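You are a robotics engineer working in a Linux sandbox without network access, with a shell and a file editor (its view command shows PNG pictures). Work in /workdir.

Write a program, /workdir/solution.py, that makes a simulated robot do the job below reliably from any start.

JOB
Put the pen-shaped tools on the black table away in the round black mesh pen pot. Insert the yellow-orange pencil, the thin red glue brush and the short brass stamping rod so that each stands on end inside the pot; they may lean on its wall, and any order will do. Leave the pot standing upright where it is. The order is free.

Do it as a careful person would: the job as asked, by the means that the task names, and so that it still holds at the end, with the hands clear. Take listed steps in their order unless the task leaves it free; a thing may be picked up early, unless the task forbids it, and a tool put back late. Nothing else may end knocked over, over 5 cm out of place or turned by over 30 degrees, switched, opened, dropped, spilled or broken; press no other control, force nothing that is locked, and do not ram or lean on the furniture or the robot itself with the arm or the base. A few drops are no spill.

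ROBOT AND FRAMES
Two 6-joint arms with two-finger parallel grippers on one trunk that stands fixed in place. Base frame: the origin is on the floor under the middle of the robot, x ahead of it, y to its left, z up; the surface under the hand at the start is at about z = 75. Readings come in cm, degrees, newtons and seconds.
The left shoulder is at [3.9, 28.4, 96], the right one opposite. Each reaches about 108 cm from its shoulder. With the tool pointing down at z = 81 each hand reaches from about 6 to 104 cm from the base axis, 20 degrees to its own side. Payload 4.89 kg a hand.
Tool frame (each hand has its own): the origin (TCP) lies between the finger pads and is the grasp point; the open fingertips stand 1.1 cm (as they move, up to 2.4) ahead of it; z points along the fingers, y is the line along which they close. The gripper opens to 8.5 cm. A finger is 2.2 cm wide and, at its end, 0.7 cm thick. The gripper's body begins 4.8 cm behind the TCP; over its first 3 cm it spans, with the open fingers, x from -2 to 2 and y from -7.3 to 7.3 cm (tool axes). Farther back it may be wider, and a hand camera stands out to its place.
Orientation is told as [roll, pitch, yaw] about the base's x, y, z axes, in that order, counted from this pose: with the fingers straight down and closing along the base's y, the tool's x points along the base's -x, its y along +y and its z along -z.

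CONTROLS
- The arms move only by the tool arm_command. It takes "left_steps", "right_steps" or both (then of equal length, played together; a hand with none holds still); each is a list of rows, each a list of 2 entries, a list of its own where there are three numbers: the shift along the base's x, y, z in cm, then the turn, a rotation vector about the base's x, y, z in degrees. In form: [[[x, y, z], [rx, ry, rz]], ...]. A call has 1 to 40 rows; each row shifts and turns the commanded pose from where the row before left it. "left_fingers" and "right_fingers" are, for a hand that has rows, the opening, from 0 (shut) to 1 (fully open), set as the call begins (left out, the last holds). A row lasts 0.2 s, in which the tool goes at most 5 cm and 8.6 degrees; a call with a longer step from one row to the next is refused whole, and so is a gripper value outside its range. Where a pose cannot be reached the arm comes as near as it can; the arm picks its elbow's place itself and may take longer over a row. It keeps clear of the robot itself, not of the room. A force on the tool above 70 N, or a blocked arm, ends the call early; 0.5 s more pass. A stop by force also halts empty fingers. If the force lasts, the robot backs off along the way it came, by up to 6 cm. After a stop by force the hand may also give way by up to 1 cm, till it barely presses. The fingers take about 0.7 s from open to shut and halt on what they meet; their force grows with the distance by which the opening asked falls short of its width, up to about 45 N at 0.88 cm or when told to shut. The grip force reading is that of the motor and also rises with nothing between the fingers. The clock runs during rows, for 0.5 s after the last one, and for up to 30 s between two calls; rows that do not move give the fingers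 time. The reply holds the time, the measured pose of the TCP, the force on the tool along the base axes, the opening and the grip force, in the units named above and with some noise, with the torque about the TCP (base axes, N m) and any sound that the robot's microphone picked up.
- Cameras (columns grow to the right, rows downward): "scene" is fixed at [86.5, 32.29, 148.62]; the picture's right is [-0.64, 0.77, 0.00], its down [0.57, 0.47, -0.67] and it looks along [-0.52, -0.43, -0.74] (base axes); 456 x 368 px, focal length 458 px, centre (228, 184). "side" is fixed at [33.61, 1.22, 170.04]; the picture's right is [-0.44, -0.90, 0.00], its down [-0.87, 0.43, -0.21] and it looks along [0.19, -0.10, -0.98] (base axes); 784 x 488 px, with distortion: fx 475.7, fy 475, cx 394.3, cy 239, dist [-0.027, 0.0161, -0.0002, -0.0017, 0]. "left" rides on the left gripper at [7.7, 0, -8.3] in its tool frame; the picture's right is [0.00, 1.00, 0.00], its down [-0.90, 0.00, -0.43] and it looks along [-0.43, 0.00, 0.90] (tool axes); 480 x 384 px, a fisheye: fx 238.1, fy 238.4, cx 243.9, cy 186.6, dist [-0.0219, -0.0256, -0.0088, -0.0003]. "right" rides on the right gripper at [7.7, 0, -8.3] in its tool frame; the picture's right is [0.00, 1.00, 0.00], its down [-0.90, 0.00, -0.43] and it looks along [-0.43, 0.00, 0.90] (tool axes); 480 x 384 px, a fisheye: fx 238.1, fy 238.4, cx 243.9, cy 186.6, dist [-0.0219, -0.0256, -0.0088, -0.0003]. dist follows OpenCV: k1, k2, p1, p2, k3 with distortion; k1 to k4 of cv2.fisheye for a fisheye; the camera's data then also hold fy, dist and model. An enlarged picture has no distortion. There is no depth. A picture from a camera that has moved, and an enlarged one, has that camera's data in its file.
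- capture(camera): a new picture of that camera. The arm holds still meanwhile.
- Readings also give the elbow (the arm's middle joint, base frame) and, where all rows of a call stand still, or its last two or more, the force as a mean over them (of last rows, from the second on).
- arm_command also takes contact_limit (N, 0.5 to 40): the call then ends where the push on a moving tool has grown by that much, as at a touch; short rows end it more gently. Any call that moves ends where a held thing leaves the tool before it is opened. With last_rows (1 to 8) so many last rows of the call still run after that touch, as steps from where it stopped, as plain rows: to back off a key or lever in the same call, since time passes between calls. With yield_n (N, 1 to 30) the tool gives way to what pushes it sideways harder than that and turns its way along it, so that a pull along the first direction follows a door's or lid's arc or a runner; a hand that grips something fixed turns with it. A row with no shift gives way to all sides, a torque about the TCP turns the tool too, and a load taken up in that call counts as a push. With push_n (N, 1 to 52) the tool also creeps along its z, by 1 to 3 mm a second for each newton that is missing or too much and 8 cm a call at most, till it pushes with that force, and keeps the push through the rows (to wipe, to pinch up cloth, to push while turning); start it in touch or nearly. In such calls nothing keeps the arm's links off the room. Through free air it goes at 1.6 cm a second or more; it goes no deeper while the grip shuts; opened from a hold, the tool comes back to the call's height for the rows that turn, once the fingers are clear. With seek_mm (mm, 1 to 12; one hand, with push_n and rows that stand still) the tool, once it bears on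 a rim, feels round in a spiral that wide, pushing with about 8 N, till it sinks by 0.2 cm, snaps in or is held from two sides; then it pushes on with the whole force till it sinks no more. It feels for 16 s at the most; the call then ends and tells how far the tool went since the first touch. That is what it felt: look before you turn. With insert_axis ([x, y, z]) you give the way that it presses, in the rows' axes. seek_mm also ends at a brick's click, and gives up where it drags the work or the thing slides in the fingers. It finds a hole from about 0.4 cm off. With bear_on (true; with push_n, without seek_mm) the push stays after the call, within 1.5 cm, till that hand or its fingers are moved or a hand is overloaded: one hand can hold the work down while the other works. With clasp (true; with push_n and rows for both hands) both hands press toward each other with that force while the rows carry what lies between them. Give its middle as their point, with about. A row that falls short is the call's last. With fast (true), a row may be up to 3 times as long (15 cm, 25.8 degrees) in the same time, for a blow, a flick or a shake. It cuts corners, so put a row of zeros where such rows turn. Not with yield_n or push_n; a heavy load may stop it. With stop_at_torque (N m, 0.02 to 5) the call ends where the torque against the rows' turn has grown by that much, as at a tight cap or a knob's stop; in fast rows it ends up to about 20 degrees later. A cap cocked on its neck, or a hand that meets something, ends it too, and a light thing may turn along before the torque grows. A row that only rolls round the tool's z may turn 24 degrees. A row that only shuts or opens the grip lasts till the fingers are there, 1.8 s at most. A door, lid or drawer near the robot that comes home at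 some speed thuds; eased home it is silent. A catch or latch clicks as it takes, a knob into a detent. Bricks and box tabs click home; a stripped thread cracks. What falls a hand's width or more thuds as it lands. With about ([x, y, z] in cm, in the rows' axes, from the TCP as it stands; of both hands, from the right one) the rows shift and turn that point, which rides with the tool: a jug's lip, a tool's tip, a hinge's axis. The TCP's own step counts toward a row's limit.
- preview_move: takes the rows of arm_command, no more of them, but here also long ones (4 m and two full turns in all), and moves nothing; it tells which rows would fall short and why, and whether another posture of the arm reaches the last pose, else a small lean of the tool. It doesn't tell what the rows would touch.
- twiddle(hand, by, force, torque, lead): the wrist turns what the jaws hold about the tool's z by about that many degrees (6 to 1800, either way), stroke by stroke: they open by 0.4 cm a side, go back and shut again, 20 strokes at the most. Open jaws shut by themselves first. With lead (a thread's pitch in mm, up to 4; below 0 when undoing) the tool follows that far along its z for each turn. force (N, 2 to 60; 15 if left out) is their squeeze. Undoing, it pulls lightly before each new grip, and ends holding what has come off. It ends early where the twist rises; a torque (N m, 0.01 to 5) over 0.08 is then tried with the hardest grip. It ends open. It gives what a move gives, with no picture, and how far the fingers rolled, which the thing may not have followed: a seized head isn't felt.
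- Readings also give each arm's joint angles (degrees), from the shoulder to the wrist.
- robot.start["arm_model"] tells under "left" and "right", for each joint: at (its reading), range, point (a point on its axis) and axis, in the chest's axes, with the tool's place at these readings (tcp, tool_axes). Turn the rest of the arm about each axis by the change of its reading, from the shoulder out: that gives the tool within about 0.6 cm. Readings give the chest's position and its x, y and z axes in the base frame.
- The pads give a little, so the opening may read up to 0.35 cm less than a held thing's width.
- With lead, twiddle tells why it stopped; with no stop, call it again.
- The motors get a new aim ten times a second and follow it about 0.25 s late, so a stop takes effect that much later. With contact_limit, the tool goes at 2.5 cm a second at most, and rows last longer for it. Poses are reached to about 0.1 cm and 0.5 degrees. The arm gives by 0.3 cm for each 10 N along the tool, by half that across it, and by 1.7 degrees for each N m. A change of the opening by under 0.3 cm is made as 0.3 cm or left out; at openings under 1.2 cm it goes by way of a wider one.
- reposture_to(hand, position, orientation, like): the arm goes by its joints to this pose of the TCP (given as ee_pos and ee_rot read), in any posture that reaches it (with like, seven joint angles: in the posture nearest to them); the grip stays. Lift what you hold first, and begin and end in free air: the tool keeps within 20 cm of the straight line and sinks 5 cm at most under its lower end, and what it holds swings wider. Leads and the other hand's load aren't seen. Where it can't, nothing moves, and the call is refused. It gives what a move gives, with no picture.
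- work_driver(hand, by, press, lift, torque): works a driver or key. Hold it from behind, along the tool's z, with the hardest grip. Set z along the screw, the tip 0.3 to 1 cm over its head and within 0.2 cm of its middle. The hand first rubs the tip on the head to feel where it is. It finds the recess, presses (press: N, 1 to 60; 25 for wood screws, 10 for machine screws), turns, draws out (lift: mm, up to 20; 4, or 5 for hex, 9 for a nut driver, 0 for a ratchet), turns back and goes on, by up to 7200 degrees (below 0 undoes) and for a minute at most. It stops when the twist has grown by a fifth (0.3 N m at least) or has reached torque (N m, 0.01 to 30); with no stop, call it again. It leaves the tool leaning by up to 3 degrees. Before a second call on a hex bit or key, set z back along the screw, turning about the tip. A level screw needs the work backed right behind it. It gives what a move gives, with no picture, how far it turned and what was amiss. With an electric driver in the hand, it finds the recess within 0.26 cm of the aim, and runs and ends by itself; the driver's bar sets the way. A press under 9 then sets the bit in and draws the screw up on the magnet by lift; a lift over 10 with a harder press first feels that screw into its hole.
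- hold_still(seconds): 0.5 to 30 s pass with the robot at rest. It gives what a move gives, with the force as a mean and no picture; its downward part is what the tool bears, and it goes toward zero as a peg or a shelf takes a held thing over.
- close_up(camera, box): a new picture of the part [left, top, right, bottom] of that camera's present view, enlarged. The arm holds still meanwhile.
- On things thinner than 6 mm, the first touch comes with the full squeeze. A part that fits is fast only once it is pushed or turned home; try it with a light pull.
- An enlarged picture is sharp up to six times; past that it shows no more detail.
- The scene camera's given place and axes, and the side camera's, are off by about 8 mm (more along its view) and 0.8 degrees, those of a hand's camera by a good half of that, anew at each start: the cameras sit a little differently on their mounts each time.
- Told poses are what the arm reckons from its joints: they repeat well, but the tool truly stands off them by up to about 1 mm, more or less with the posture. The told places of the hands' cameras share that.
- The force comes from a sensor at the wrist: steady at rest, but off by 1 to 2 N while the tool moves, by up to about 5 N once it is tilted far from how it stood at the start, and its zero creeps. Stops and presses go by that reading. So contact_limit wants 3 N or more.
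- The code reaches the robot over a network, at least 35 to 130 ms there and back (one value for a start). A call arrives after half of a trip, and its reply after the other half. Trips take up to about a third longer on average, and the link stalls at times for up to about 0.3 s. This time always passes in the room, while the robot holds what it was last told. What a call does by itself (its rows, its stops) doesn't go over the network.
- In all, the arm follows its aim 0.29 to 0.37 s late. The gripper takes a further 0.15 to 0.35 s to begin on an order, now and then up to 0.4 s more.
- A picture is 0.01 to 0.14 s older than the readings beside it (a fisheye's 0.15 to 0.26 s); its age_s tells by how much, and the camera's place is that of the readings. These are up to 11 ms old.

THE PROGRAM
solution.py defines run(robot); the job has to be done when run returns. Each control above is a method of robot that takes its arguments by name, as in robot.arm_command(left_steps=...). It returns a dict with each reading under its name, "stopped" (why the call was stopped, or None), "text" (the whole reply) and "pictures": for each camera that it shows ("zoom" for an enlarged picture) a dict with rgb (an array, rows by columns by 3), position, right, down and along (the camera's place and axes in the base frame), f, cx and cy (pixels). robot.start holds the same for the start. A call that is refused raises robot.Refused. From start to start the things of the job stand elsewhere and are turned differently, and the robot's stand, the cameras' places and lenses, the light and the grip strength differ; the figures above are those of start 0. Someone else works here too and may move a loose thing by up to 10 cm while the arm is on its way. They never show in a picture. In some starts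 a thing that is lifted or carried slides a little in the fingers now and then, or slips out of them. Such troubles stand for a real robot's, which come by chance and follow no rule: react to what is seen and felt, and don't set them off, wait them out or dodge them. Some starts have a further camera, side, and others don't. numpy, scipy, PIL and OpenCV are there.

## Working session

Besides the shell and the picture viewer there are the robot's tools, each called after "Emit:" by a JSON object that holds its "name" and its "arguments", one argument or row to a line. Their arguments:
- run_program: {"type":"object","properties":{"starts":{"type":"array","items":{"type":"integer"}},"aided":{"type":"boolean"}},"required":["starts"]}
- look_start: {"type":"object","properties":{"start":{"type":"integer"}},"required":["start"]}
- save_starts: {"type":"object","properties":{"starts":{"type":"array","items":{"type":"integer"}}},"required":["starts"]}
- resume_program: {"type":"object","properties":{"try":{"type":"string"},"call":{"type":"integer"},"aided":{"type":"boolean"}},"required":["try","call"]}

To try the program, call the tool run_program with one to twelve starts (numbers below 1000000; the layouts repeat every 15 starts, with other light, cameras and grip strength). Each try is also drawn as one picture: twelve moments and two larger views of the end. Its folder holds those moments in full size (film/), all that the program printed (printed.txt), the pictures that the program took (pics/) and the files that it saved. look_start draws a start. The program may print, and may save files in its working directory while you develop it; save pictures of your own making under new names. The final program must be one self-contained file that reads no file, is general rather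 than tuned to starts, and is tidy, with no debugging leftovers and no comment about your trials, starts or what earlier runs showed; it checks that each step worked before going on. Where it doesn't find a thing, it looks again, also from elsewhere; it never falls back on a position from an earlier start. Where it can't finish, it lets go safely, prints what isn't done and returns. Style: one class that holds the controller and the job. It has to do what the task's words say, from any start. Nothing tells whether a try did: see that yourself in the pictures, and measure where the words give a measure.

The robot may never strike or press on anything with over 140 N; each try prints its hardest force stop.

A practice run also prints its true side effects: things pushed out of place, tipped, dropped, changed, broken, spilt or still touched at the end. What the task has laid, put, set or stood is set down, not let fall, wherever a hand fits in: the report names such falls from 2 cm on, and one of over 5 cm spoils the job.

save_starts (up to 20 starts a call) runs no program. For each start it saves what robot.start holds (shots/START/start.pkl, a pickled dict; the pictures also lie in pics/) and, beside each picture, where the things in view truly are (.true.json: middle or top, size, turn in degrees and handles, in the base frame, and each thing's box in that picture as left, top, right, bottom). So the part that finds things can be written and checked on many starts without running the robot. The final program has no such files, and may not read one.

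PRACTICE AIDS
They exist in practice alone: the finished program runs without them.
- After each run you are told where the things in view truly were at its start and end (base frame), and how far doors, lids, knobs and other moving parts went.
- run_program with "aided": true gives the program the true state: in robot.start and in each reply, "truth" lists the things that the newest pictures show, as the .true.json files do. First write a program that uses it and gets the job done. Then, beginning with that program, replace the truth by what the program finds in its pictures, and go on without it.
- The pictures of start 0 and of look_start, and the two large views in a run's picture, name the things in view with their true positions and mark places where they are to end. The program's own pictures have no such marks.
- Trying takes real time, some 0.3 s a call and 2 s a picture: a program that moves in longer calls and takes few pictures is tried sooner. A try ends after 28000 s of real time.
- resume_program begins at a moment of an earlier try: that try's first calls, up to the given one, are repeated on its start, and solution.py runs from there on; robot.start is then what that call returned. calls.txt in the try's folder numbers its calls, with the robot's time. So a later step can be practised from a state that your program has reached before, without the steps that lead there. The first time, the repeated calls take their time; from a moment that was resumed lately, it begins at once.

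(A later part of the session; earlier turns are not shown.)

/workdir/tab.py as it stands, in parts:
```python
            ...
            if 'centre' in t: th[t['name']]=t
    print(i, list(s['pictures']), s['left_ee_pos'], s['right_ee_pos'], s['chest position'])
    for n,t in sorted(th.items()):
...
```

View /workdir/v/a.png

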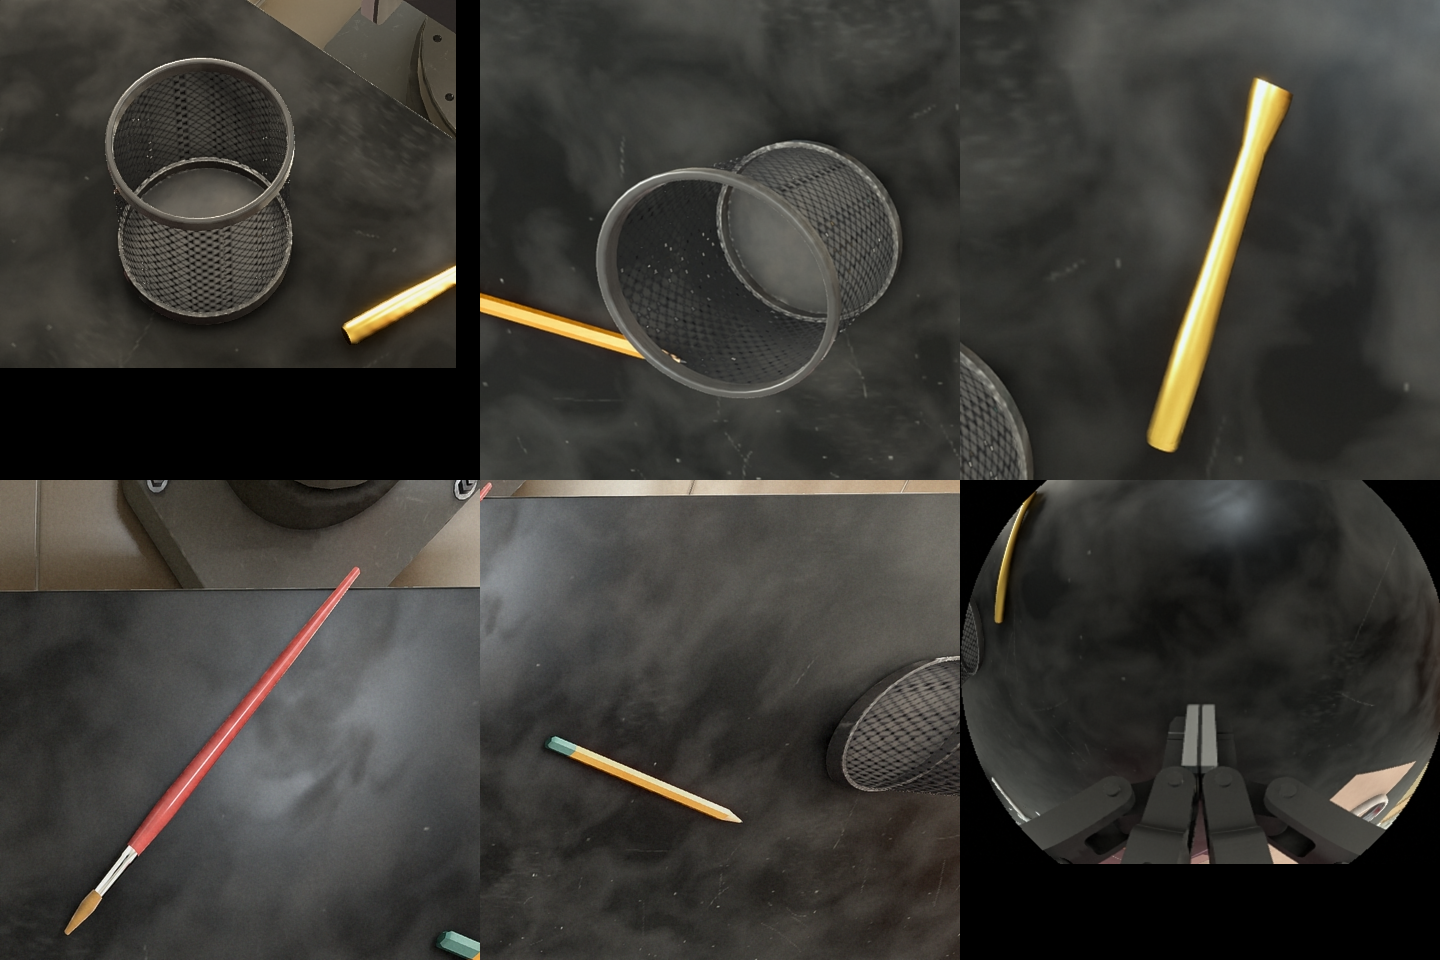

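```bash
cd /workdir; cat > geo.py <<'E'
import numpy as np, cv2, pickle, json, glob
def project(p, P):
    d=np.asarray(P,float)-p['position']
    x,y,z=d@p['right'],d@p['down'],d@p['along']
    if p.get('model')=='fisheye':
        r=np.hypot(x,y)+1e-9; th=np.arctan2(r,z); k=p['dist']; t2=th*th
        s=th*(1+t2*(k[0]+t2*(k[1]+t2*(k[2]+t2*k[3]))))/r
        u,v=x*s,y*s
        bad=th>1.2
    else:
        bad=z<1; z=np.maximum(z,1)
        u,v=x/z,y/z
        if p.get('model')=='radial':
            k1,k2,p1,p2,k3=p['dist']; r2=u*u+v*v; s=1+r2*(k1+r2*(k2+r2*k3))
            u,v=u*s+2*p1*u*v+p2*(r2+2*u*u), v*s+p1*(r2+2*v*v)+2*p2*u*v
    o=np.stack([p['cx']+p['f']*u,p['cy']+p.get('fy',p['f'])*v],-1)
    o[bad]=-1e4
    return o
def ortho(p,z,x0,x1,y0,y1,res):
    X,Y=np.meshgrid(np.arange(x0,x1,res),np.arange(y0,y1,res),indexing='ij')
    uv=project(p,np.stack([X,Y,np.full_like(X,z)],-1)).astype(np.float32)
    return cv2.remap(p['rgb'],uv[...,0],uv[...,1],cv2.INTER_LINEAR)
def load(i):
    s=pickle.load(open(f'shots/{i}/start.pkl','rb')); th={}
    for f in glob.glob(f'shots/{i}/pics/*.true.json'):
        for t in json.load(open(f))['things']:
            if 'centre' in t: th[t['name']]=t
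    return s,th
E
python3 - <<'E'
from geo import *
rows=[]
for i,cam,z in [(0,'side',0),(0,'right',75),(8,'right',75),(11,'right',0),(11,'right',75),(7,'side',75)]:
    s,th=load(i)
    o=ortho(s['pictures'][cam],z,20,140,-90,70,0.25)[:,:,::-1].copy()
    for y in range(-90,70,10):
        cv2.line(o,((y+90)*4,0),((y+90)*4,480),(0,120,0),1); cv2.putText(o,str(y),((y+90)*4,12),0,0.4,(0,255,255),1)
    for x in range(20,140,10):
        cv2.line(o,(0,(x-20)*4),(640,(x-20)*4),(0,120,0),1); cv2.putText(o,str(x),(0,(x-20)*4),0,0.4,(0,255,255),1)
    cv2.putText(o,f'{i} {cam} z={z}',(300,470),0,0.6,(255,255,255),2)
    rows.append(o)
cv2.imwrite('v/a.png',np.vstack([np.hstack(rows[:3]),np.hstack(rows[3:])]))
E
```

```text
(no output)
```

View /workdir/v/a.png

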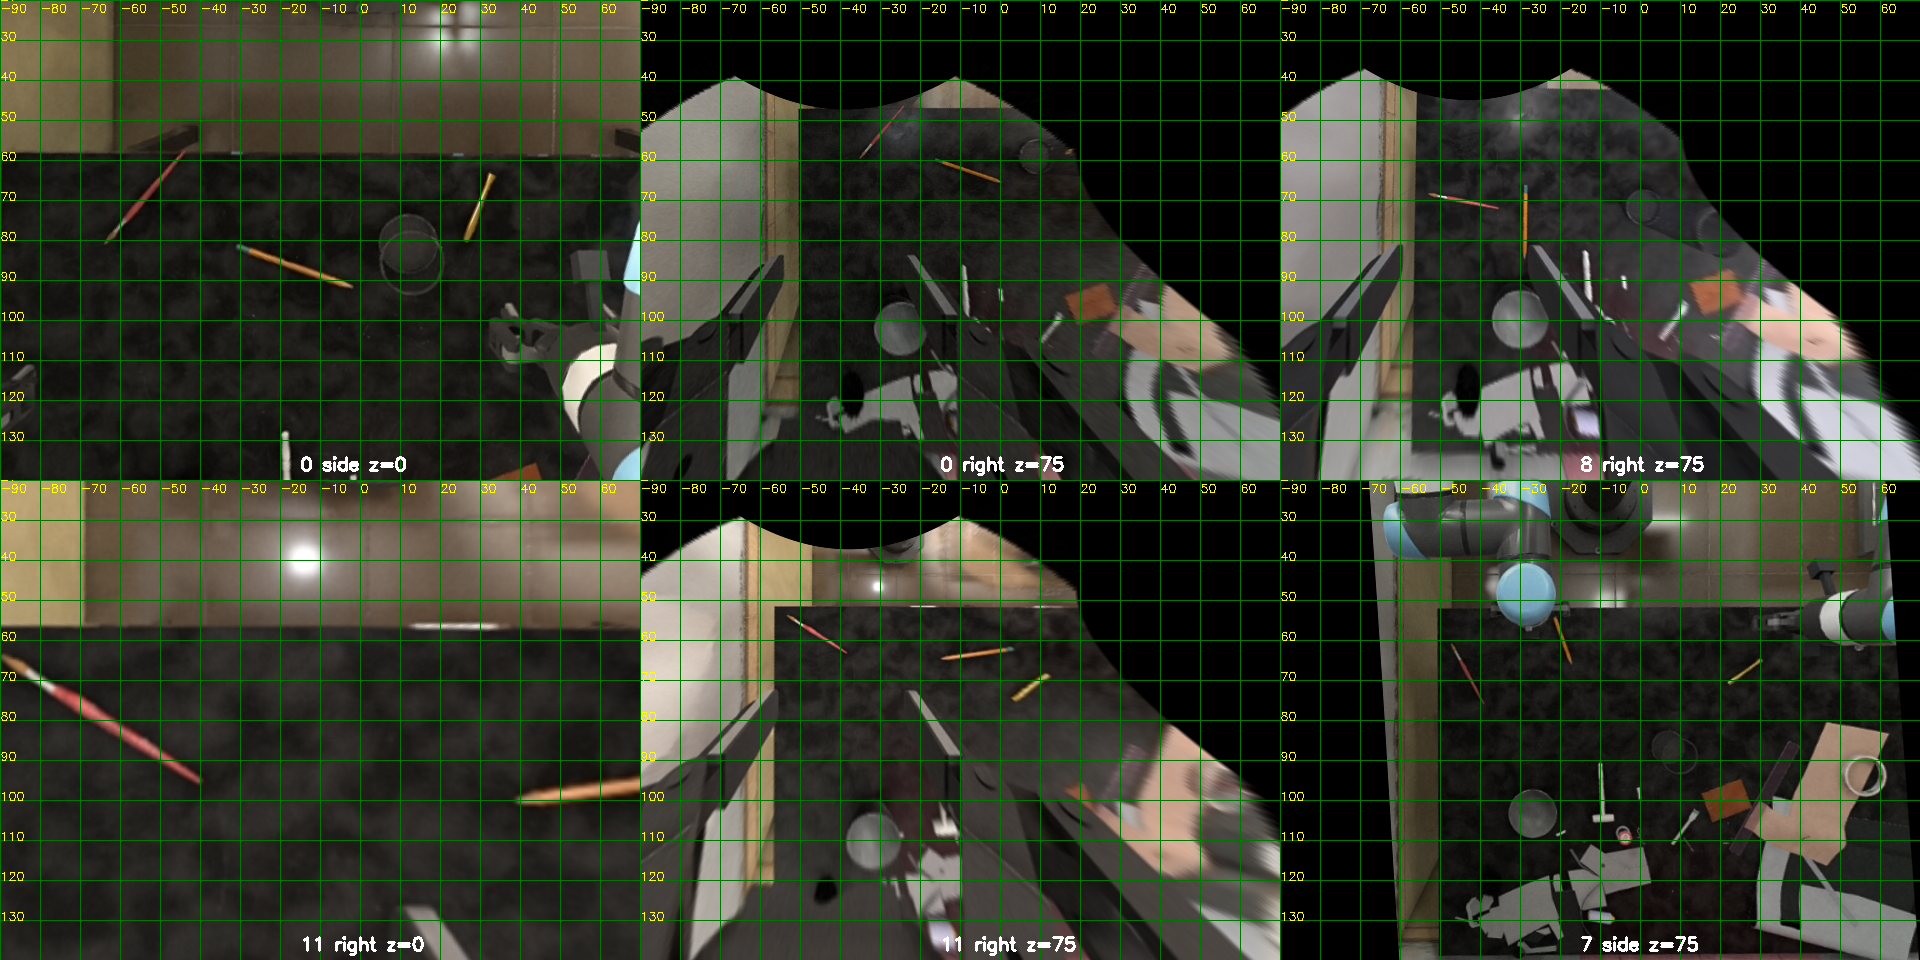

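```bash
mkdir -p /workdir/dev; cd /workdir/dev; cat > aided.py <<'E'
import itertools, pickle
import numpy as np
from scipy.spatial.transform import Rotation

TABLE = 75.0
POT_RADIUS, POT_INNER, POT_HEIGHT, POT_FLOOR = 4.0, 3.55, 9.8, 0.4
TOOLS = {
    "brass rod": dict(length=10.0, radius=0.45, holds=(8.6,)),
    "pencil": dict(length=17.6, radius=0.37, holds=(11.0, 12.5)),
    "brush": dict(length=17.0, radius=0.45, holds=(10.8, 12.0)),
}
TRUE={"brass rod":"brass flower stamp","pencil":"pencil","brush":"glue brush"}
FULL_GAP, PICK_GAP = 8.52, 3.0
TIP, PAD = 2.38, 1.1
LEAN = 14.0
UP = np.array([0.0, 0.0, 1.0])
PARK = {"left": np.array([42.0, 42.0, 104.0, 0.0, 0.0]), "right": np.array([38.0, -29.0, 104.0, 0.0, 0.0])}

def unit(v): return v / np.linalg.norm(v, axis=-1, keepdims=True)
def heading(deg):
    a = np.radians(deg)
    return np.stack([np.cos(a), np.sin(a), np.zeros_like(a)], -1)
def wrap(deg): return (deg + 180.0) % 360.0 - 180.0
def axes(pose):
    ahead = heading(pose[..., 3]); p = np.radians(pose[..., 4])[..., None]
    return np.stack([-np.cos(p) * ahead - np.sin(p) * UP, np.cross(UP, ahead), np.sin(p) * ahead - np.cos(p) * UP], -1)
def to_base(pose, pts):
    return pose[..., None, :3] + np.einsum("...ij,kj->...ki", axes(pose), np.atleast_2d(pts))
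def seg_dist(P, a, b):
    d = b - a
    t = np.clip((P - a) @ d / (d @ d), 0, 1)
    return np.linalg.norm(P - a - t[..., None] * d, axis=-1)

class Job:
    def __init__(self, robot):
        self.robot = robot; self.state = robot.start
        self.wall = -57.0
        self.pot = None; self.standing = {}; self.held = None
        self.links = {s: self.measure_arm(s) for s in PARK}
    def measure_arm(self, side):
        m = self.robot.start["arm_model"][side]
        p = np.array(m["point"]) + self.robot.start["chest position"]
        n = np.array(m["axis"][1]); z = np.array(m["tool_axes"])[:, 2]
        tcp = np.array(m["tcp"]) + self.robot.start["chest position"]
        flat = lambda v: np.linalg.norm(v - (v @ n) * n)
        hand = (tcp - p[5]) @ z
        return dict(base=p[0], offset=(p[5] - p[0]) @ n, upper=flat(p[3] - p[1]), fore=flat(p[4] - p[3]),
                    wrist=np.linalg.norm(tcp - hand * z - p[5]), hand=hand)
    def arm(self, side, pose):
        k = self.links[side]; R = axes(pose)
        centre = pose[..., :3] - k["hand"] * R[..., 2]
        d = centre - k["base"]
        az = np.degrees(np.arctan2(d[..., 1], d[..., 0]) - np.arcsin(np.clip(k["offset"] / np.hypot(d[..., 0], d[..., 1]), -1, 1)))
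        out, n = heading(az), heading(az + 90)
        a5 = unit(np.cross(R[..., 2], n))
        w2 = centre - k["wrist"] * a5
        w1 = w2 - k["offset"] * n
        v = w1 - k["base"]; span = np.linalg.norm(v, axis=-1)
        lift = np.arctan2(v[..., 2], (v * out).sum(-1)) + np.arccos(np.clip((k["upper"] ** 2 + span ** 2 - k["fore"] ** 2) / (2 * k["upper"] * span), -1, 1))
        elbow = k["base"] + k["upper"] * (np.cos(lift)[..., None] * out + np.sin(lift)[..., None] * UP)
        twist = np.degrees(np.arctan2(-(a5 * R[..., 1]).sum(-1), -(a5 * R[..., 0]).sum(-1)))
        slack = np.minimum(np.minimum(k["upper"] + k["fore"] - 0.7 - span, span - 20), (168 - np.abs(twist)) / 3)
        side_n = np.sign(k["offset"]) * n
        pts = [centre, (centre + w2) / 2, w2, (w1 + w2) / 2, w1, w1 - 1.5 * side_n, centre - 2 * R[..., 2]]
        pts += [w1 + f * (elbow - w1) for f in (0.2, 0.4, 0.6, 0.8, 1.0)] + [elbow + k["offset"] * n]
        radii = np.array([5.0, 4.8, 5.5, 4.8, 5.0, 5.0, 4.8, 4.5, 4.5, 4.5, 5.0, 7.0, 7.0])
        return np.stack(pts, -2), radii, slack, az, twist, elbow
    @staticmethod
    def hand_balls(gap):
        g = gap / 2
        half = [(0.55, g + 0.35, 1.85, 0.6), (-0.55, g + 0.35, 1.85, 0.6), (0.55, g + 0.35, 0.8, 0.65), (-0.55, g + 0.35, 0.8, 0.65),
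                (0, g + 0.4, -0.4, 1.15), (0, g + 1.0, -1.8, 1.45),
                (0, g + 2.2, -3.0, 1.3), (0, g / 2 + 4.2, -5.0, 1.1), (0, 5.3 + g / 3, -7.0, 1.1), (0, 1.8, -4.8, 2.1), (0, 2.5, -8.0, 2.8)]
        balls = [(x, s * y, z, r) for x, y, z, r in half for s in (1, -1)]
        balls += [(0, 0, -11, 4.2), (0, 0, -15, 4.5), (0, 0, -19.5, 4.5), (8.4, 0, -9.8, 3.2), (5.5, 0, -12.5, 2.2)]
        return np.array(balls)
    def pose(self, side):
        r = self.state[side + "_ee_rot"]
        p = np.array([*self.state[side + "_ee_pos"], r[2], -r[1]])
        return self.unwind(side, p)
    def unwind(self, side, pose):
        pose = np.array(pose, float); az = self.arm(side, pose)[3]
        pose[..., 3] = az + wrap(pose[..., 3] - az)
        return pose
    def clearance(self, side, poses, gap, held=None, inside=False):
        links, radii, slack = self.arm(side, poses)[:3]
        balls = self.hand_balls(gap)
        if held is not None:
            rod = np.linspace(held["foot"], held["top"], 14)
            balls = np.vstack([balls, np.c_[rod, np.full(14, 0.45)]])
        P = np.concatenate([to_base(poses, balls[:, :3]), links], -2)
        r = np.r_[balls[:, 3], radii]
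        big = r > 2.15
        out = [slack, (P[..., 1] - r - self.wall - 1.5).min(-1), (P[..., 2] - r - TABLE - 3.5)[..., big].min(-1)]
        other = "left" if side == "right" else "right"
        op = self.pose(other); ol, orad = self.arm(other, op)[:2]; ob = self.hand_balls(FULL_GAP); ob = ob[ob[:, 3] > 1.0]
        Q = np.vstack([ol, to_base(op, ob[:, :3])]); qr = np.r_[orad, ob[:, 3]]
        out.append((np.linalg.norm(P[..., big, None, :] - Q, axis=-1) - r[big, None] - qr).min((-1, -2)) - 3)
        if self.pot is not None:
            rho = np.linalg.norm(P[..., :2] - self.pot, axis=-1)
            across = np.abs(rho - (POT_RADIUS + POT_INNER) / 2) - (POT_RADIUS - POT_INNER) / 2 if inside else rho - POT_RADIUS
            over = P[..., 2] - TABLE - POT_HEIGHT
            d = np.hypot(np.maximum(across, 0), np.maximum(over, 0)) + np.minimum(np.maximum(across, over), 0)
            out.append((d - r).min(-1))
        for a, b in self.standing.values():
            out.append((seg_dist(P, a, b) - r - 0.45).min(-1))
        return np.min(out, 0)
    def command(self, side, **kw):
        self.state = self.robot.arm_command(**kw)
        return self.state["stopped"]
    def follow(self, side, points, gap=None, step=3.5, turn=7.0, **kw):
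        cur = self.pose(side); rows = []
        R = (Rotation.from_euler("xyz", self.state[side + "_ee_rot"], degrees=True).as_matrix() @ np.diag([-1.0, 1, -1]))
        for p in points:
            d = p - cur
            n = max(1, int(np.ceil(max(np.linalg.norm(d[:3]) / step, np.hypot(d[3], d[4]) / turn))))
            for i in range(1, n + 1):
                Rn = axes(cur + d * i / n)
                rows.append([(d[:3] / n).tolist(), Rotation.from_matrix(Rn @ R.T).as_rotvec(degrees=True).tolist()]); R = Rn
            cur = p
        if gap is not None: kw[side + "_fingers"] = min(1.0, gap / FULL_GAP)
        for i in range(0, len(rows), 40):
            stop = self.command(side, **{side + "_steps": rows[i:i + 40]}, **kw)
            if stop: return stop
    def grip(self, side, gap, rows=6):
        return self.command(side, **{side + "_steps": [[[0, 0, 0], [0, 0, 0]]] * rows, side + "_fingers": gap / FULL_GAP})
    def travel(self, side, goal, gap=None):
        start = self.pose(side); goal = self.unwind(side, goal)
        g = max(self.state[side + "_finger_gap"], gap or 0)
        best = None
        for rise in (0, 4, 8, 13, 19, 26):
            level = min(start[2], goal[2]) + rise
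            a, b = start.copy(), goal.copy(); a[2] = max(a[2], level); b[2] = max(b[2], level)
            path = np.vstack([np.linspace(start, a, 5)[1:], np.linspace(a, b, 40), np.linspace(b, goal, 5)])
            c = self.clearance(side, path, g, self.held)
            ends = min(c[0], c[-1], 2.5)
            score = min(c.min(), ends) - 0.01 * rise
            if best is None or score > best[0]: best = (score, [p for p, q in ((a, start), (b, a), (goal, b)) if np.abs(p - q).max() > 1e-6], rise)
        print('  travel', side, goal.round(1), 'score %.1f rise %d' % (best[0], best[2]))
        stop = self.follow(side, best[1], gap)
        err = self.pose(side) - goal
        if stop or np.abs(err).max() > 0.5: print('   !! travel', stop, err.round(1))
        return stop
    def hold_geometry(self, name, tilt, hold):
        t = np.radians(tilt); d = np.array([np.cos(t), 0, np.sin(t)]); up = np.array([np.sin(t), 0, -np.cos(t)])
        corner = np.array([-PAD if tilt > 0 else 0, 0, TIP]); r = TOOLS[name]["radius"]
        g = corner + r * up + (min(r / np.tan(2 * t), PAD) * d if tilt > 0 else 0)
        return dict(grip=g, foot=g + hold * d, top=g - (TOOLS[name]["length"] - hold) * d, tilt=tilt)
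    def pose_for(self, point_tool, point, yaw, pitch):
        pose = np.stack(np.broadcast_arrays(0.0, 0.0, 0.0, yaw, pitch), -1)
        pose[..., :3] = point - axes(pose) @ point_tool
        return pose
    def plan_insert(self, side, held):
        base = self.links[side]["base"]; d = self.pot - base[:2]
        az = np.degrees(np.arctan2(d[1], d[0]))
        c = np.array(list(itertools.product(az + np.arange(-75, 76, 15.0), (-0.8, 0.0, -1.5), (0.0, -1.2, 1.2))))
        foot = np.r_[self.pot, TABLE + POT_FLOOR] + c[:, 1:2] * heading(c[:, 0]) + c[:, 2:3] * heading(c[:, 0] + 90)
        v = held["foot"] - held["top"]; tilt = np.degrees(np.arctan2(v[2], v[0]))
        final = self.pose_for(held["foot"], foot, c[:, 0], 90 - tilt - LEAN)
        path = final[:, None] + np.array([0, 0, 1, 0, 0]) * np.linspace(0, POT_HEIGHT + 1.5, 8)[:, None]
        clear = self.clearance(side, path, 1.6, held, inside=True).min(-1)
        score = np.minimum(clear, 1.0) - 0.002 * np.abs(c[:, 0] - az) - 0.1 * np.abs(c[:, 2]) - 0.1 * np.abs(c[:, 1] + 0.8)
        i = score.argmax()
        return score[i], final[i], foot[i], c[i]
    def plan_pick(self, name, a, b):
        best = None
        for side, flip, tilt, hold in itertools.product(PARK, (0, 1), (20, 12, 30, 5), TOOLS[name]["holds"]):
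            foot, top = (b, a) if flip else (a, b)
            d = unit(top - foot); held = self.hold_geometry(name, tilt, hold)
            pose = self.unwind(side, self.pose_for(held["grip"], foot + hold * d, np.degrees(np.arctan2(d[1], d[0])), -float(tilt)))
            path = pose + np.array([0, 0, 1, 0, 0]) * np.linspace(0, 10, 5)[:, None]
            clear = self.clearance(side, path, PICK_GAP).min()
            score = min(clear, 2.5) - 0.5 * flip - 0.03 * abs(tilt - 20) - 0.01 * np.linalg.norm(pose[:2] - self.links[side]["base"][:2]) - 0.1 * TOOLS[name]["holds"].index(hold)
            if best is not None and score + 1.0 < best[0]: continue
            score += self.plan_insert(side, held)[0]
            if best is None or score > best[0]: best = (score, side, pose, held, flip, clear)
        return best
    # ---- truth
    def truth(self, cam='scene'):
        r = self.robot.capture(camera=cam)
        return {t['name']: t for t in r['truth'] if 'centre' in t}
    def ends(self, t):
        d = heading(np.array(float(t['yaw']))); c = np.array(t['centre'])
        return c + d * t['size'][0] / 2, c - d * t['size'][0] / 2
    def report(self, tag, side, name, cam=None):
        T = self.truth(cam or side); t = T.get(TRUE[name])
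        p = self.pose(side)
        exp = to_base(p, (self.held['foot'] + self.held['top']) / 2)[0] if self.held else np.zeros(3)
        print('  ', tag, 'gap', self.state[side + '_finger_gap'], 'F', self.state[side + '_gripper_force'], t and (t['centre'], t['yaw'], t['tilt'], t['foot_top_z']),
              'off(tool)', t and self.held and (axes(p).T @ (np.array(t['centre']) - exp)).round(2), 'pot', T.get('pen pot', {}).get('centre'), 't', self.state['clock'])
        return T
    def run(self):
        T = {t['name']: t for t in self.robot.start['truth'] if 'centre' in t}
        self.pot = np.array(T['pen pot']['centre'][:2])
        self.wall = -57.0 if 'metal bowl' not in T else T['metal bowl']['centre'][1] - 35.7
        if T['glue brush']['centre'][1] < -36: self.wall = min(self.wall, -62)
        for s in PARK:
            print(s, self.links[s], self.arm(s, self.pose(s))[3:], self.state[s + '_joint angles'], self.state[s + '_elbow'])
            self.travel(s, PARK[s])
        for name in TOOLS:
            for attempt in range(3):
                T.update(self.truth()); self.pot = np.array(T['pen pot']['centre'][:2])
                a, b = self.ends(T[TRUE[name]])
                if name != 'brass rod': a, b = b, a
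                a[2] = b[2] = TABLE + TOOLS[name]['radius']
                score, side, pose, held, flip, clear = self.plan_pick(name, a, b)
                print(name, side, 'score %.1f clear %.1f' % (score, clear), 'flip', flip, pose.round(1), held['tilt'])
                other = 'left' if side == 'right' else 'right'
                if np.abs(self.pose(other) - PARK[other]).max() > 1: self.travel(other, PARK[other])
                self.travel(side, pose + [0, 0, 10, 0, 0], PICK_GAP)
                T1 = self.report('above', side, name)
                self.follow(side, [pose + [0, 0, 2, 0, 0]])
                T1 = self.report('near', side, name)
                if TRUE[name] in T1 and np.abs(np.array(T1[TRUE[name]]['centre']) - T[TRUE[name]]['centre']).max() > 0.4:
                    print('MOVED'); self.follow(side, [pose + [0, 0, 10, 0, 0]]); continue
                self.follow(side, [pose + [0, 0, 0.6, 0, 0]])
                stop = self.follow(side, [pose - [0, 0, 0.8, 0, 0]], step=0.15, contact_limit=4)
                print('   touch', (self.pose(side) - pose).round(2), stop and stop[:30], self.state[side + '_wrist_force'])
                self.grip(side, 0.0); self.held = held
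                print('   closed', self.state[side + '_finger_gap'], self.state[side + '_wrist_force'])
                stop = self.follow(side, [pose + [0, 0, 7, 0, 0]], step=1.5)
                self.report('lifted %s' % stop, side, name)
                if self.state[side + '_finger_gap'] < 0.2: self.held = None; continue
                sc, final, foot, c = self.plan_insert(side, held)
                print('   insert', round(sc, 2), final.round(1), c)
                hover = final + [0, 0, POT_HEIGHT + 1.5, 0, 0]
                off = hover.copy(); off[:3] -= 11 * heading(final[3])
                self.travel(side, off)
                T1 = self.report('standoff', side, name)
                if self.state[side + '_finger_gap'] < 0.2: self.held = None; continue
                if 'pen pot' in T1 and np.abs(np.array(T1['pen pot']['centre'][:2]) - self.pot).max() > 0.3:
                    print('POT MOVED'); self.pot = np.array(T1['pen pot']['centre'][:2])
                    sc, final, foot, c = self.plan_insert(side, held); hover = final + [0, 0, POT_HEIGHT + 1.5, 0, 0]
                final = self.unwind(side, final); hover = self.unwind(side, hover)
                self.follow(side, [hover])
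                self.report('hover', side, name); T1 = self.report('hover', side, name, 'scene')
                if 'pen pot' in T1 and np.abs(np.array(T1['pen pot']['centre'][:2]) - self.pot).max() > 0.3:
                    print('POT MOVED LATE'); self.pot = np.array(T1['pen pot']['centre'][:2])
                    sc, final, foot, c = self.plan_insert(side, held); final = self.unwind(side, final); self.travel(side, final + [0, 0, POT_HEIGHT + 1.5, 0, 0])
                if self.state[side + '_finger_gap'] < 0.2: self.held = None; continue
                stop = self.follow(side, [final + [0, 0, 1.2, 0, 0]], step=0.5, contact_limit=4)
                if not stop: stop = self.follow(side, [final - [0, 0, 1.0, 0, 0]], step=0.12, contact_limit=3.5)
                print('   floor', (self.pose(side) - final).round(2), stop and stop[:90], self.state[side + '_wrist_force'])
                self.report('down', side, name, 'scene')
                self.grip(side, 1.8); self.held = None
                p = self.pose(side); back = p.copy(); back[:3] -= 6 * axes(p)[:, 2]
                self.follow(side, [back], step=1.0)
                self.follow(side, [back + [0, 0, 6, 0, 0]])
                self.report('released', side, name); T1 = self.report('released', side, name, 'scene')
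                t = T1.get(TRUE[name])
                if t:
                    cc = np.array(t['centre']); f = foot.copy()
                    self.standing[name] = (f, f + unit(cc - f) * TOOLS[name]['length'])
                break
        for s in PARK: self.travel(s, PARK[s])
        T = self.truth()
        for n in list(TRUE.values()) + ['pen pot']: print('END', T.get(n))

def run(robot):
    Job(robot).run()
E
cp aided.py ../solution.py; python3 - <<'E'
import sys; sys.path.insert(0,'..')
import pickle, numpy as np
from aided import *
class R: pass
r=R(); r.start=pickle.load(open('../shots/0/start.pkl','rb'))
j=Job(r)
for s in PARK: print(j.links[s], j.arm(s,j.pose(s))[2:], r.start[s+'_joint angles'], r.start[s+'_elbow'])
E
```

```text
{'base': array([ 6.01, 42.01, 96.  ]), 'offset': np.float64(-13.398637999999996), 'upper': np.float64(42.497843714716495), 'fore': np.float64(39.20124066666074), 'wrist': np.float64(9.992082737554115), 'hand': np.float64(24.199851000000002)} (np.float64(25.68902556042145), np.float64(-8.616530045643907), np.float64(8.716530045643918), array([ 13.60151981,  40.8596502 , 137.79847177])) [8.6, 10.4, 0.0, 94.9, 105.3, 90.0, 8.7] [13.5, 40.2, 137.8]
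{'base': array([  6.01, -41.99,  96.  ]), 'offset': np.float64(13.397591000000002), 'upper': np.float64(42.501692352764046), 'fore': np.float64(39.19991051021562), 'wrist': np.float64(9.974559717282732), 'hand': np.float64(24.213239999999995)} (np.float64(24.029122102944726), np.float64(-9.813720795176994), np.float64(9.713720795176986), array([ 18.70647724, -44.18619373, 136.50148209])) [-9.8, 17.6, 0.0, 91.7, 109.3, 90.0, -9.8] [18.8, -43.5, 136.49]
```

Emit:
{"name": "run_program", "arguments": {
  "starts": [0,1,2],
  "aided": true
}}

```text
start 0: the program ran to its end; ended at 114 s after 78 calls; force stops 0; side effects: flower stamp on the floor; picture: runs/003_start0/film.png
truly, at the start (base frame, cm): brass flower stamp middle [54.2, 17.1, 75.5], turned -21.0 degrees; pen pot top [59.2, 7.2, 75.4], turned 10.0 degrees; glue brush middle [53.1, -29.9, 75.5], turned -40.0 degrees; pencil middle [62.7, -8.6, 75.4], turned -109.0 degrees; pen pot middle [59.2, 7.2, 79.9], turned 10.0 degrees; metal bowl middle [97.0, -26.8, 77.1], turned -90.0 degrees
truly, at the end (base frame, cm): brass flower stamp middle [49.8, 18.2, 0.5], turned -1.0 degrees; pen pot top [59.2, 7.2, 75.4], turned 10.0 degrees; glue brush middle [60.3, 8.1, 82.5], turned 60.0 degrees; pencil middle [59.6, 8.9, 82.6], turned 56.0 degrees
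.0, 79, [75.3, 92.6]) off(tool) [ 0.06 -0.14 -0.07] pot [59.2, 7.2, 79.9] t 71.0
   released gap 1.8 F 0.1 ([60.2, 8.4, 82.6], 48.0, 74, [75.1, 90.1]) off(tool) None pot [59.2, 7.2, 79.9] t 76.7
   released gap 1.8 F 0.1 ([60.2, 8.4, 82.6], 48.0, 74, [75.1, 90.1]) off(tool) None pot [59.2, 7.2, 79.9] t 76.7
brush right score 2.4 clear 3.8 flip 0 [ 55.1 -31.6  77.6 -40.  -20. ] 20
  travel right [ 55.1 -31.6  87.6 -40.  -20. ] score 2.5 rise 0
   above gap 3.0 F 0.1 ([53.1, -29.9, 75.5], -40.0, 0, [75.0, 76.0]) off(tool) None pot [59.2, 7.2, 79.9] t 81.8
   near gap 3.0 F 0.0 ([53.1, -29.9, 75.5], -40.0, 0, [75.0, 76.0]) off(tool) None pot [59.2, 7.2, 79.9] t 83.2
   touch [ 0.02  0.06 -0.04 -0.2  -0.1 ] stopped in row 7 (right hand): [0.6, 0.3, 0.2]
   closed 0.93 [0.2, -0.4, 2.0]
   lifted None gap 0.93 F 44.5 ([53.1, -29.9, 82.4], -40.0, 0, [81.9, 82.9]) off(tool) [ 0.02 -0.01 -0.02] pot [59.2, 7.2, 79.9] t 90.2
   insert 0.42 [59.7  5.8 86.7 57.8 56. ] [57.76258439 -1.5        -1.2       ]
  travel right [53.9 -3.5 98.  57.8 56. ] score 2.5 rise 0
   standoff gap 0.93 F 44.3 ([54.7, -2.3, 95.0], 57.0, 77, [86.7, 103.4]) off(tool) [ 0.01 -0.05  0.02] pot [59.2, 7.2, 79.9] t 94.7
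   hover gap 0.93 F 44.7 ([60.5, 7.0, 94.9], 56.0, 76, [86.5, 103.3]) off(tool) [ 0.04 -0.05 -0.01] pot [59.2, 7.2, 79.9] t 96.4
   hover gap 0.93 F 44.7 ([60.5, 7.0, 94.9], 56.0, 76, [86.6, 103.3]) off(tool) [ 0.04 -0.05 -0.01] pot [59.2, 7.2, 79.9] t 96.4
   floor [ 0.01  0.02  0.14  0.64 -0.1 ] stopped in row 12 (right hand): the force on the tool changed by as much as was asked; the [-1.3, 1.0, -0.1]
   down gap 0.93 F 44.8 ([60.6, 7.0, 83.8], 59.0, 76, [75.4, 92.1]) off(tool) [-0.01 -0.11 -0.  ] pot [59.2, 7.2, 79.9] t 104.5
   released gap 1.77 F 0.1 ([60.3, 8.1, 82.5], 60.0, 54, [75.3, 89.6]) off(tool) None pot [59.2, 7.2, 79.9] t 110.0
   released gap 1.77 F 0.1 ([60.3, 8.1, 82.5], 60.0, 54, [75.3, 89.6]) off(tool) None pot [59.2, 7.2, 79.9] t 110.0
  travel left [ 42.  42. 104.  -0.   0.] score 2.5 rise 0
  travel right [ 38. -29. 104.   0.   0.] score 2.5 rise 0
END {'name': 'brass flower stamp', 'centre': [49.8, 18.2, 0.5], 'size': [10.0, 1.0, 1.0], 'yaw': -1.0, 'tilt': 0, 'foot_top_z': [0.0, 1.0]}
END {'name': 'pencil', 'centre': [59.6, 8.9, 82.6], 'size': [17.6, 0.8, 0.7], 'yaw': 56.0, 'tilt': 74, 'foot_top_z': [75.1, 90.1]}
END {'name': 'glue brush', 'centre': [60.3, 8.1, 82.5], 'size': [17.0, 0.9, 1.0], 'yaw': 60.0, 'tilt': 54, 'foot_top_z': [75.3, 89.6]}
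END None

start 1: the program ran to its end; ended at 150 s after 104 calls; force stops 0; side effects: none; picture: runs/003_start1/film.png
truly, at the start (base frame, cm): brass flower stamp middle [55.8, 14.2, 75.5], turned -3.0 degrees; pen pot top [75.7, -20.2, 75.4], turned 151.0 degrees; glue brush middle [51.5, -35.7, 75.5], turned 134.0 degrees; pencil middle [84.9, -25.7, 75.4], turned 88.0 degrees; pen pot middle [75.7, -20.2, 79.9], turned 151.0 degrees; tape backing scrap middle [93.8, -0.1, 75.0], its own corners [[92.2, 0.1, 75.0], [92.3, -0.8, 75.0], [95.2, -0.3, 75.0], [95.0, 0.4, 75.0]], 100% lying open; leather card holder middle [95.6, 21.8, 75.1], turned -69.0 degrees; mallet middle [93.1, -9.6, 75.7], turned -177.0 degrees; four-prong pricking iron middle [102.1, 11.1, 75.2], turned -37.0 degrees; clear ruler middle [95.0, 31.2, 75.2], turned 151.0 degrees
truly, at the end (base frame, cm): brass flower stamp middle [77.5, -19.6, 80.3], turned -164.0 degrees; pen pot top [75.7, -20.2, 75.4], turned 151.0 degrees; glue brush middle [77.4, -20.5, 82.3], turned -164.0 degrees; pencil middle [77.1, -18.9, 82.9], turned -161.0 degrees
tool; the commanded pose is now the measured one [ -4.7  -2.4  -4.4  34.7 -22.6]
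   standoff gap 0.0 F 35.4 ([57.4, -34.4, 75.3], -126.0, 177, [74.3, 76.3]) off(tool) [14.1  -2.19  8.81] pot [75.7, -20.2, 79.9] t 115.4
brush right score 2.2 clear 3.8 flip 1 [ 59.6 -31.3  77.6  54.  -20. ] 20
  travel right [ 59.6 -31.3  87.6  54.  -20. ] score 0.1 rise 0
   above gap 3.0 F 0.1 ([57.4, -34.4, 75.3], -126.0, 177, [74.3, 76.3]) off(tool) None pot [75.7, -20.2, 79.9] t 118.5
   near gap 3.0 F 0.1 ([57.4, -34.4, 75.3], -126.0, 177, [74.3, 76.3]) off(tool) None pot [75.7, -20.2, 79.9] t 119.9
   touch [ 0.01 -0.03 -0.02 -0.    0.1 ] stopped in row 7 (right hand): [1.5, -0.3, 1.1]
   closed 0.56 [1.9, -0.2, 1.9]
   lifted None gap 0.56 F 42.8 ([57.4, -34.4, 82.2], -126.0, 176, [81.2, 83.2]) off(tool) [-0.09 -0.02  0.13] pot [75.7, -20.2, 79.9] t 127.1
   insert 0.81 [ 75.5 -21.5  87.9  17.4  56. ] [17.36572376 -1.5        -1.2       ]
  travel right [ 65.  -24.8  99.2  17.4  56. ] score 2.5 rise 0
   standoff gap 0.56 F 43.1 ([66.2, -24.5, 95.0], -163.0, 108, [86.7, 103.2]) off(tool) [-0.11 -0.04  0.16] pot [75.7, -20.2, 79.9] t 130.5
   hover gap 0.56 F 43.0 ([76.9, -20.9, 94.8], -167.0, 106, [86.5, 103.1]) off(tool) [-0.05  0.15  0.32] pot [75.7, -20.2, 79.9] t 132.2
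   hover gap 0.56 F 43.0 ([76.9, -20.9, 94.8], -167.0, 106, [86.5, 103.1]) off(tool) [-0.05  0.15  0.32] pot [75.7, -20.2, 79.9] t 132.2
   floor [ 0.06  0.07  0.1  -0.57  0.  ] stopped in row 13 (right hand): the force on the tool changed by as much as was asked; the [-2.1, -0.9, -0.4]
   down gap 0.56 F 42.9 ([76.9, -21.0, 83.6], -167.0, 106, [75.3, 91.9]) off(tool) [-0.03  0.04  0.3 ] pot [75.7, -20.2, 79.9] t 140.4
   released gap 1.79 F 0.1 ([77.4, -20.5, 82.3], -164.0, 127, [75.2, 89.4]) off(tool) None pot [75.7, -20.2, 79.9] t 146.0
   released gap 1.79 F 0.1 ([77.4, -20.5, 82.3], -164.0, 127, [75.2, 89.4]) off(tool) None pot [75.7, -20.2, 79.9] t 146.0
  travel left [ 42.  42. 104.  -0.   0.] score 2.5 rise 0
  travel right [ 38. -29. 104.  -0.   0.] score 2.5 rise 0
END {'name': 'brass flower stamp', 'centre': [77.5, -19.6, 80.3], 'size': [10.0, 1.0, 1.0], 'yaw': -164.0, 'tilt': 90, 'foot_top_z': [75.4, 85.3]}
END {'name': 'pencil', 'centre': [77.1, -18.9, 82.9], 'size': [17.6, 0.8, 0.7], 'yaw': -161.0, 'tilt': 77, 'foot_top_z': [75.3, 90.4]}
END {'name': 'glue brush', 'centre': [77.4, -20.5, 82.3], 'size': [17.0, 0.9, 1.0], 'yaw': -164.0, 'tilt': 127, 'foot_top_z': [75.2, 89.4]}
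END None

start 2: the program ran to its end; ended at 130 s after 96 calls; force stops 0; side effects: none; picture: runs/003_start2/film.png
truly, at the start (base frame, cm): brass flower stamp middle [64.5, 26.6, 75.5], turned 10.0 degrees; pen pot top [59.9, 17.0, 75.4], turned -163.0 degrees; glue brush middle [57.3, -37.7, 75.5], turned -141.0 degrees; pencil middle [50.3, -4.2, 75.4], turned 81.0 degrees; pen pot middle [59.9, 17.0, 79.9], turned -163.0 degrees; clear ruler middle [90.0, 31.2, 75.2], turned 151.0 degrees; lining cloth middle [90.2, 44.4, 75.6], its own corners [[74.0, 62.6, 75.0], [71.1, 47.0, 75.0], [97.2, 26.2, 75.1], [106.8, 46.5, 75.6]], 100% lying open; double-sided tape roll middle [84.1, 55.6, 75.8], turned -90.0 degrees; leather card holder middle [90.6, 21.7, 75.1], turned -69.0 degrees; zip pull middle [99.1, 40.4, 76.9], turned -68.0 degrees; four-prong pricking iron middle [97.1, 11.1, 75.2], turned -37.0 degrees
truly, at the end (base frame, cm): brass flower stamp middle [61.4, 16.3, 80.3], turned -25.0 degrees; pen pot top [60.0, 17.0, 75.4], turned -163.0 degrees; glue brush middle [61.6, 17.3, 82.6], turned 18.0 degrees; pencil middle [60.8, 15.3, 82.7], turned -28.0 degrees; pen pot middle [60.0, 17.0, 79.9], turned -163.0 degrees
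60.9, 15.5, 82.6], -28.0, 61, [75.1, 90.1]) off(tool) None pot [60.0, 17.0, 79.9] t 85.8
brush right score 0.7 clear 3.0 flip 0 [  55.3  -39.3   77.5 -141.    -5. ] 5
  travel left [ 42.  42. 104.   0.   0.] score 2.5 rise 0
  travel right [  55.3  -39.3   87.5 -141.    -5. ] score 2.5 rise 0
   above gap 2.97 F 0.1 ([57.3, -37.7, 75.5], -141.0, 0, [75.0, 76.0]) off(tool) None pot [60.0, 17.0, 79.9] t 94.3
   near gap 2.97 F 0.1 ([57.3, -37.7, 75.5], -141.0, 0, [75.0, 76.0]) off(tool) None pot [60.0, 17.0, 79.9] t 95.8
   touch [-0.04  0.   -0.05 -0.1   0.1 ] stopped in row 7 (right hand): [0.2, 0.1, 0.7]
   closed 0.92 [0.1, 0.0, 2.4]
   lifted None gap 0.92 F 32.7 ([57.3, -37.7, 82.4], -142.0, 0, [81.9, 82.9]) off(tool) [ 0.01  0.04 -0.02] pot [60.0, 17.0, 79.9] t 103.0
   insert -0.03 [59.3 18.  86.6 32.5 71. ] [32.54367984 -0.8         1.2       ]
  travel right [50.  12.  97.9 32.5 71. ] score 2.5 rise 0
   standoff gap 0.92 F 33.2 ([51.2, 12.7, 95.1], 33.0, 77, [86.7, 103.5]) off(tool) [-0.17 -0.05 -0.  ] pot [60.0, 17.0, 79.9] t 109.4
   hover gap 0.92 F 32.9 ([60.5, 18.7, 95.0], 32.0, 77, [86.6, 103.4]) off(tool) [-0.15  0.02  0.03] pot [60.0, 17.0, 79.9] t 111.0
   hover gap 0.92 F 32.9 ([60.5, 18.7, 95.0], 32.0, 77, [86.6, 103.4]) off(tool) [-0.15  0.02  0.03] pot [60.0, 17.0, 79.9] t 111.0
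   floor [ 0.03 -0.04 -0.05 -0.04  0.1 ] stopped in row 15 (right hand): the force on the tool changed by as much as was asked; the [2.4, 0.8, 0.1]
   down gap 0.92 F 32.4 ([60.5, 18.7, 83.8], 33.0, 77, [75.4, 92.2]) off(tool) [-0.21  0.02 -0.  ] pot [60.0, 17.0, 79.9] t 119.7
   released gap 1.81 F 0.1 ([61.6, 17.3, 82.6], 18.0, 63, [75.2, 90.0]) off(tool) None pot [60.0, 17.0, 79.9] t 125.0
   released gap 1.81 F 0.1 ([61.6, 17.3, 82.6], 18.0, 63, [75.2, 90.0]) off(tool) None pot [60.0, 17.0, 79.9] t 125.0
  travel left [ 42.  42. 104.   0.   0.] score 2.5 rise 0
  travel right [ 38. -29. 104.   0.   0.] score 2.5 rise 0
END {'name': 'brass flower stamp', 'centre': [61.4, 16.3, 80.3], 'size': [10.0, 1.0, 1.0], 'yaw': -25.0, 'tilt': 72, 'foot_top_z': [75.4, 85.2]}
END {'name': 'pencil', 'centre': [60.8, 15.3, 82.7], 'size': [17.6, 0.8, 0.7], 'yaw': -28.0, 'tilt': 62, 'foot_top_z': [75.1, 90.2]}
END {'name': 'glue brush', 'centre': [61.6, 17.3, 82.6], 'size': [17.0, 0.9, 1.0], 'yaw': 18.0, 'tilt': 63, 'foot_top_z': [75.2, 90.0]}
END {'name': 'pen pot', 'centre': [60.0, 17.0, 79.9], 'size': [8.0, 8.0, 9.8], 'yaw': -163.0, 'tilt': 0, 'foot_top_z': [75.0, 84.8]}
```

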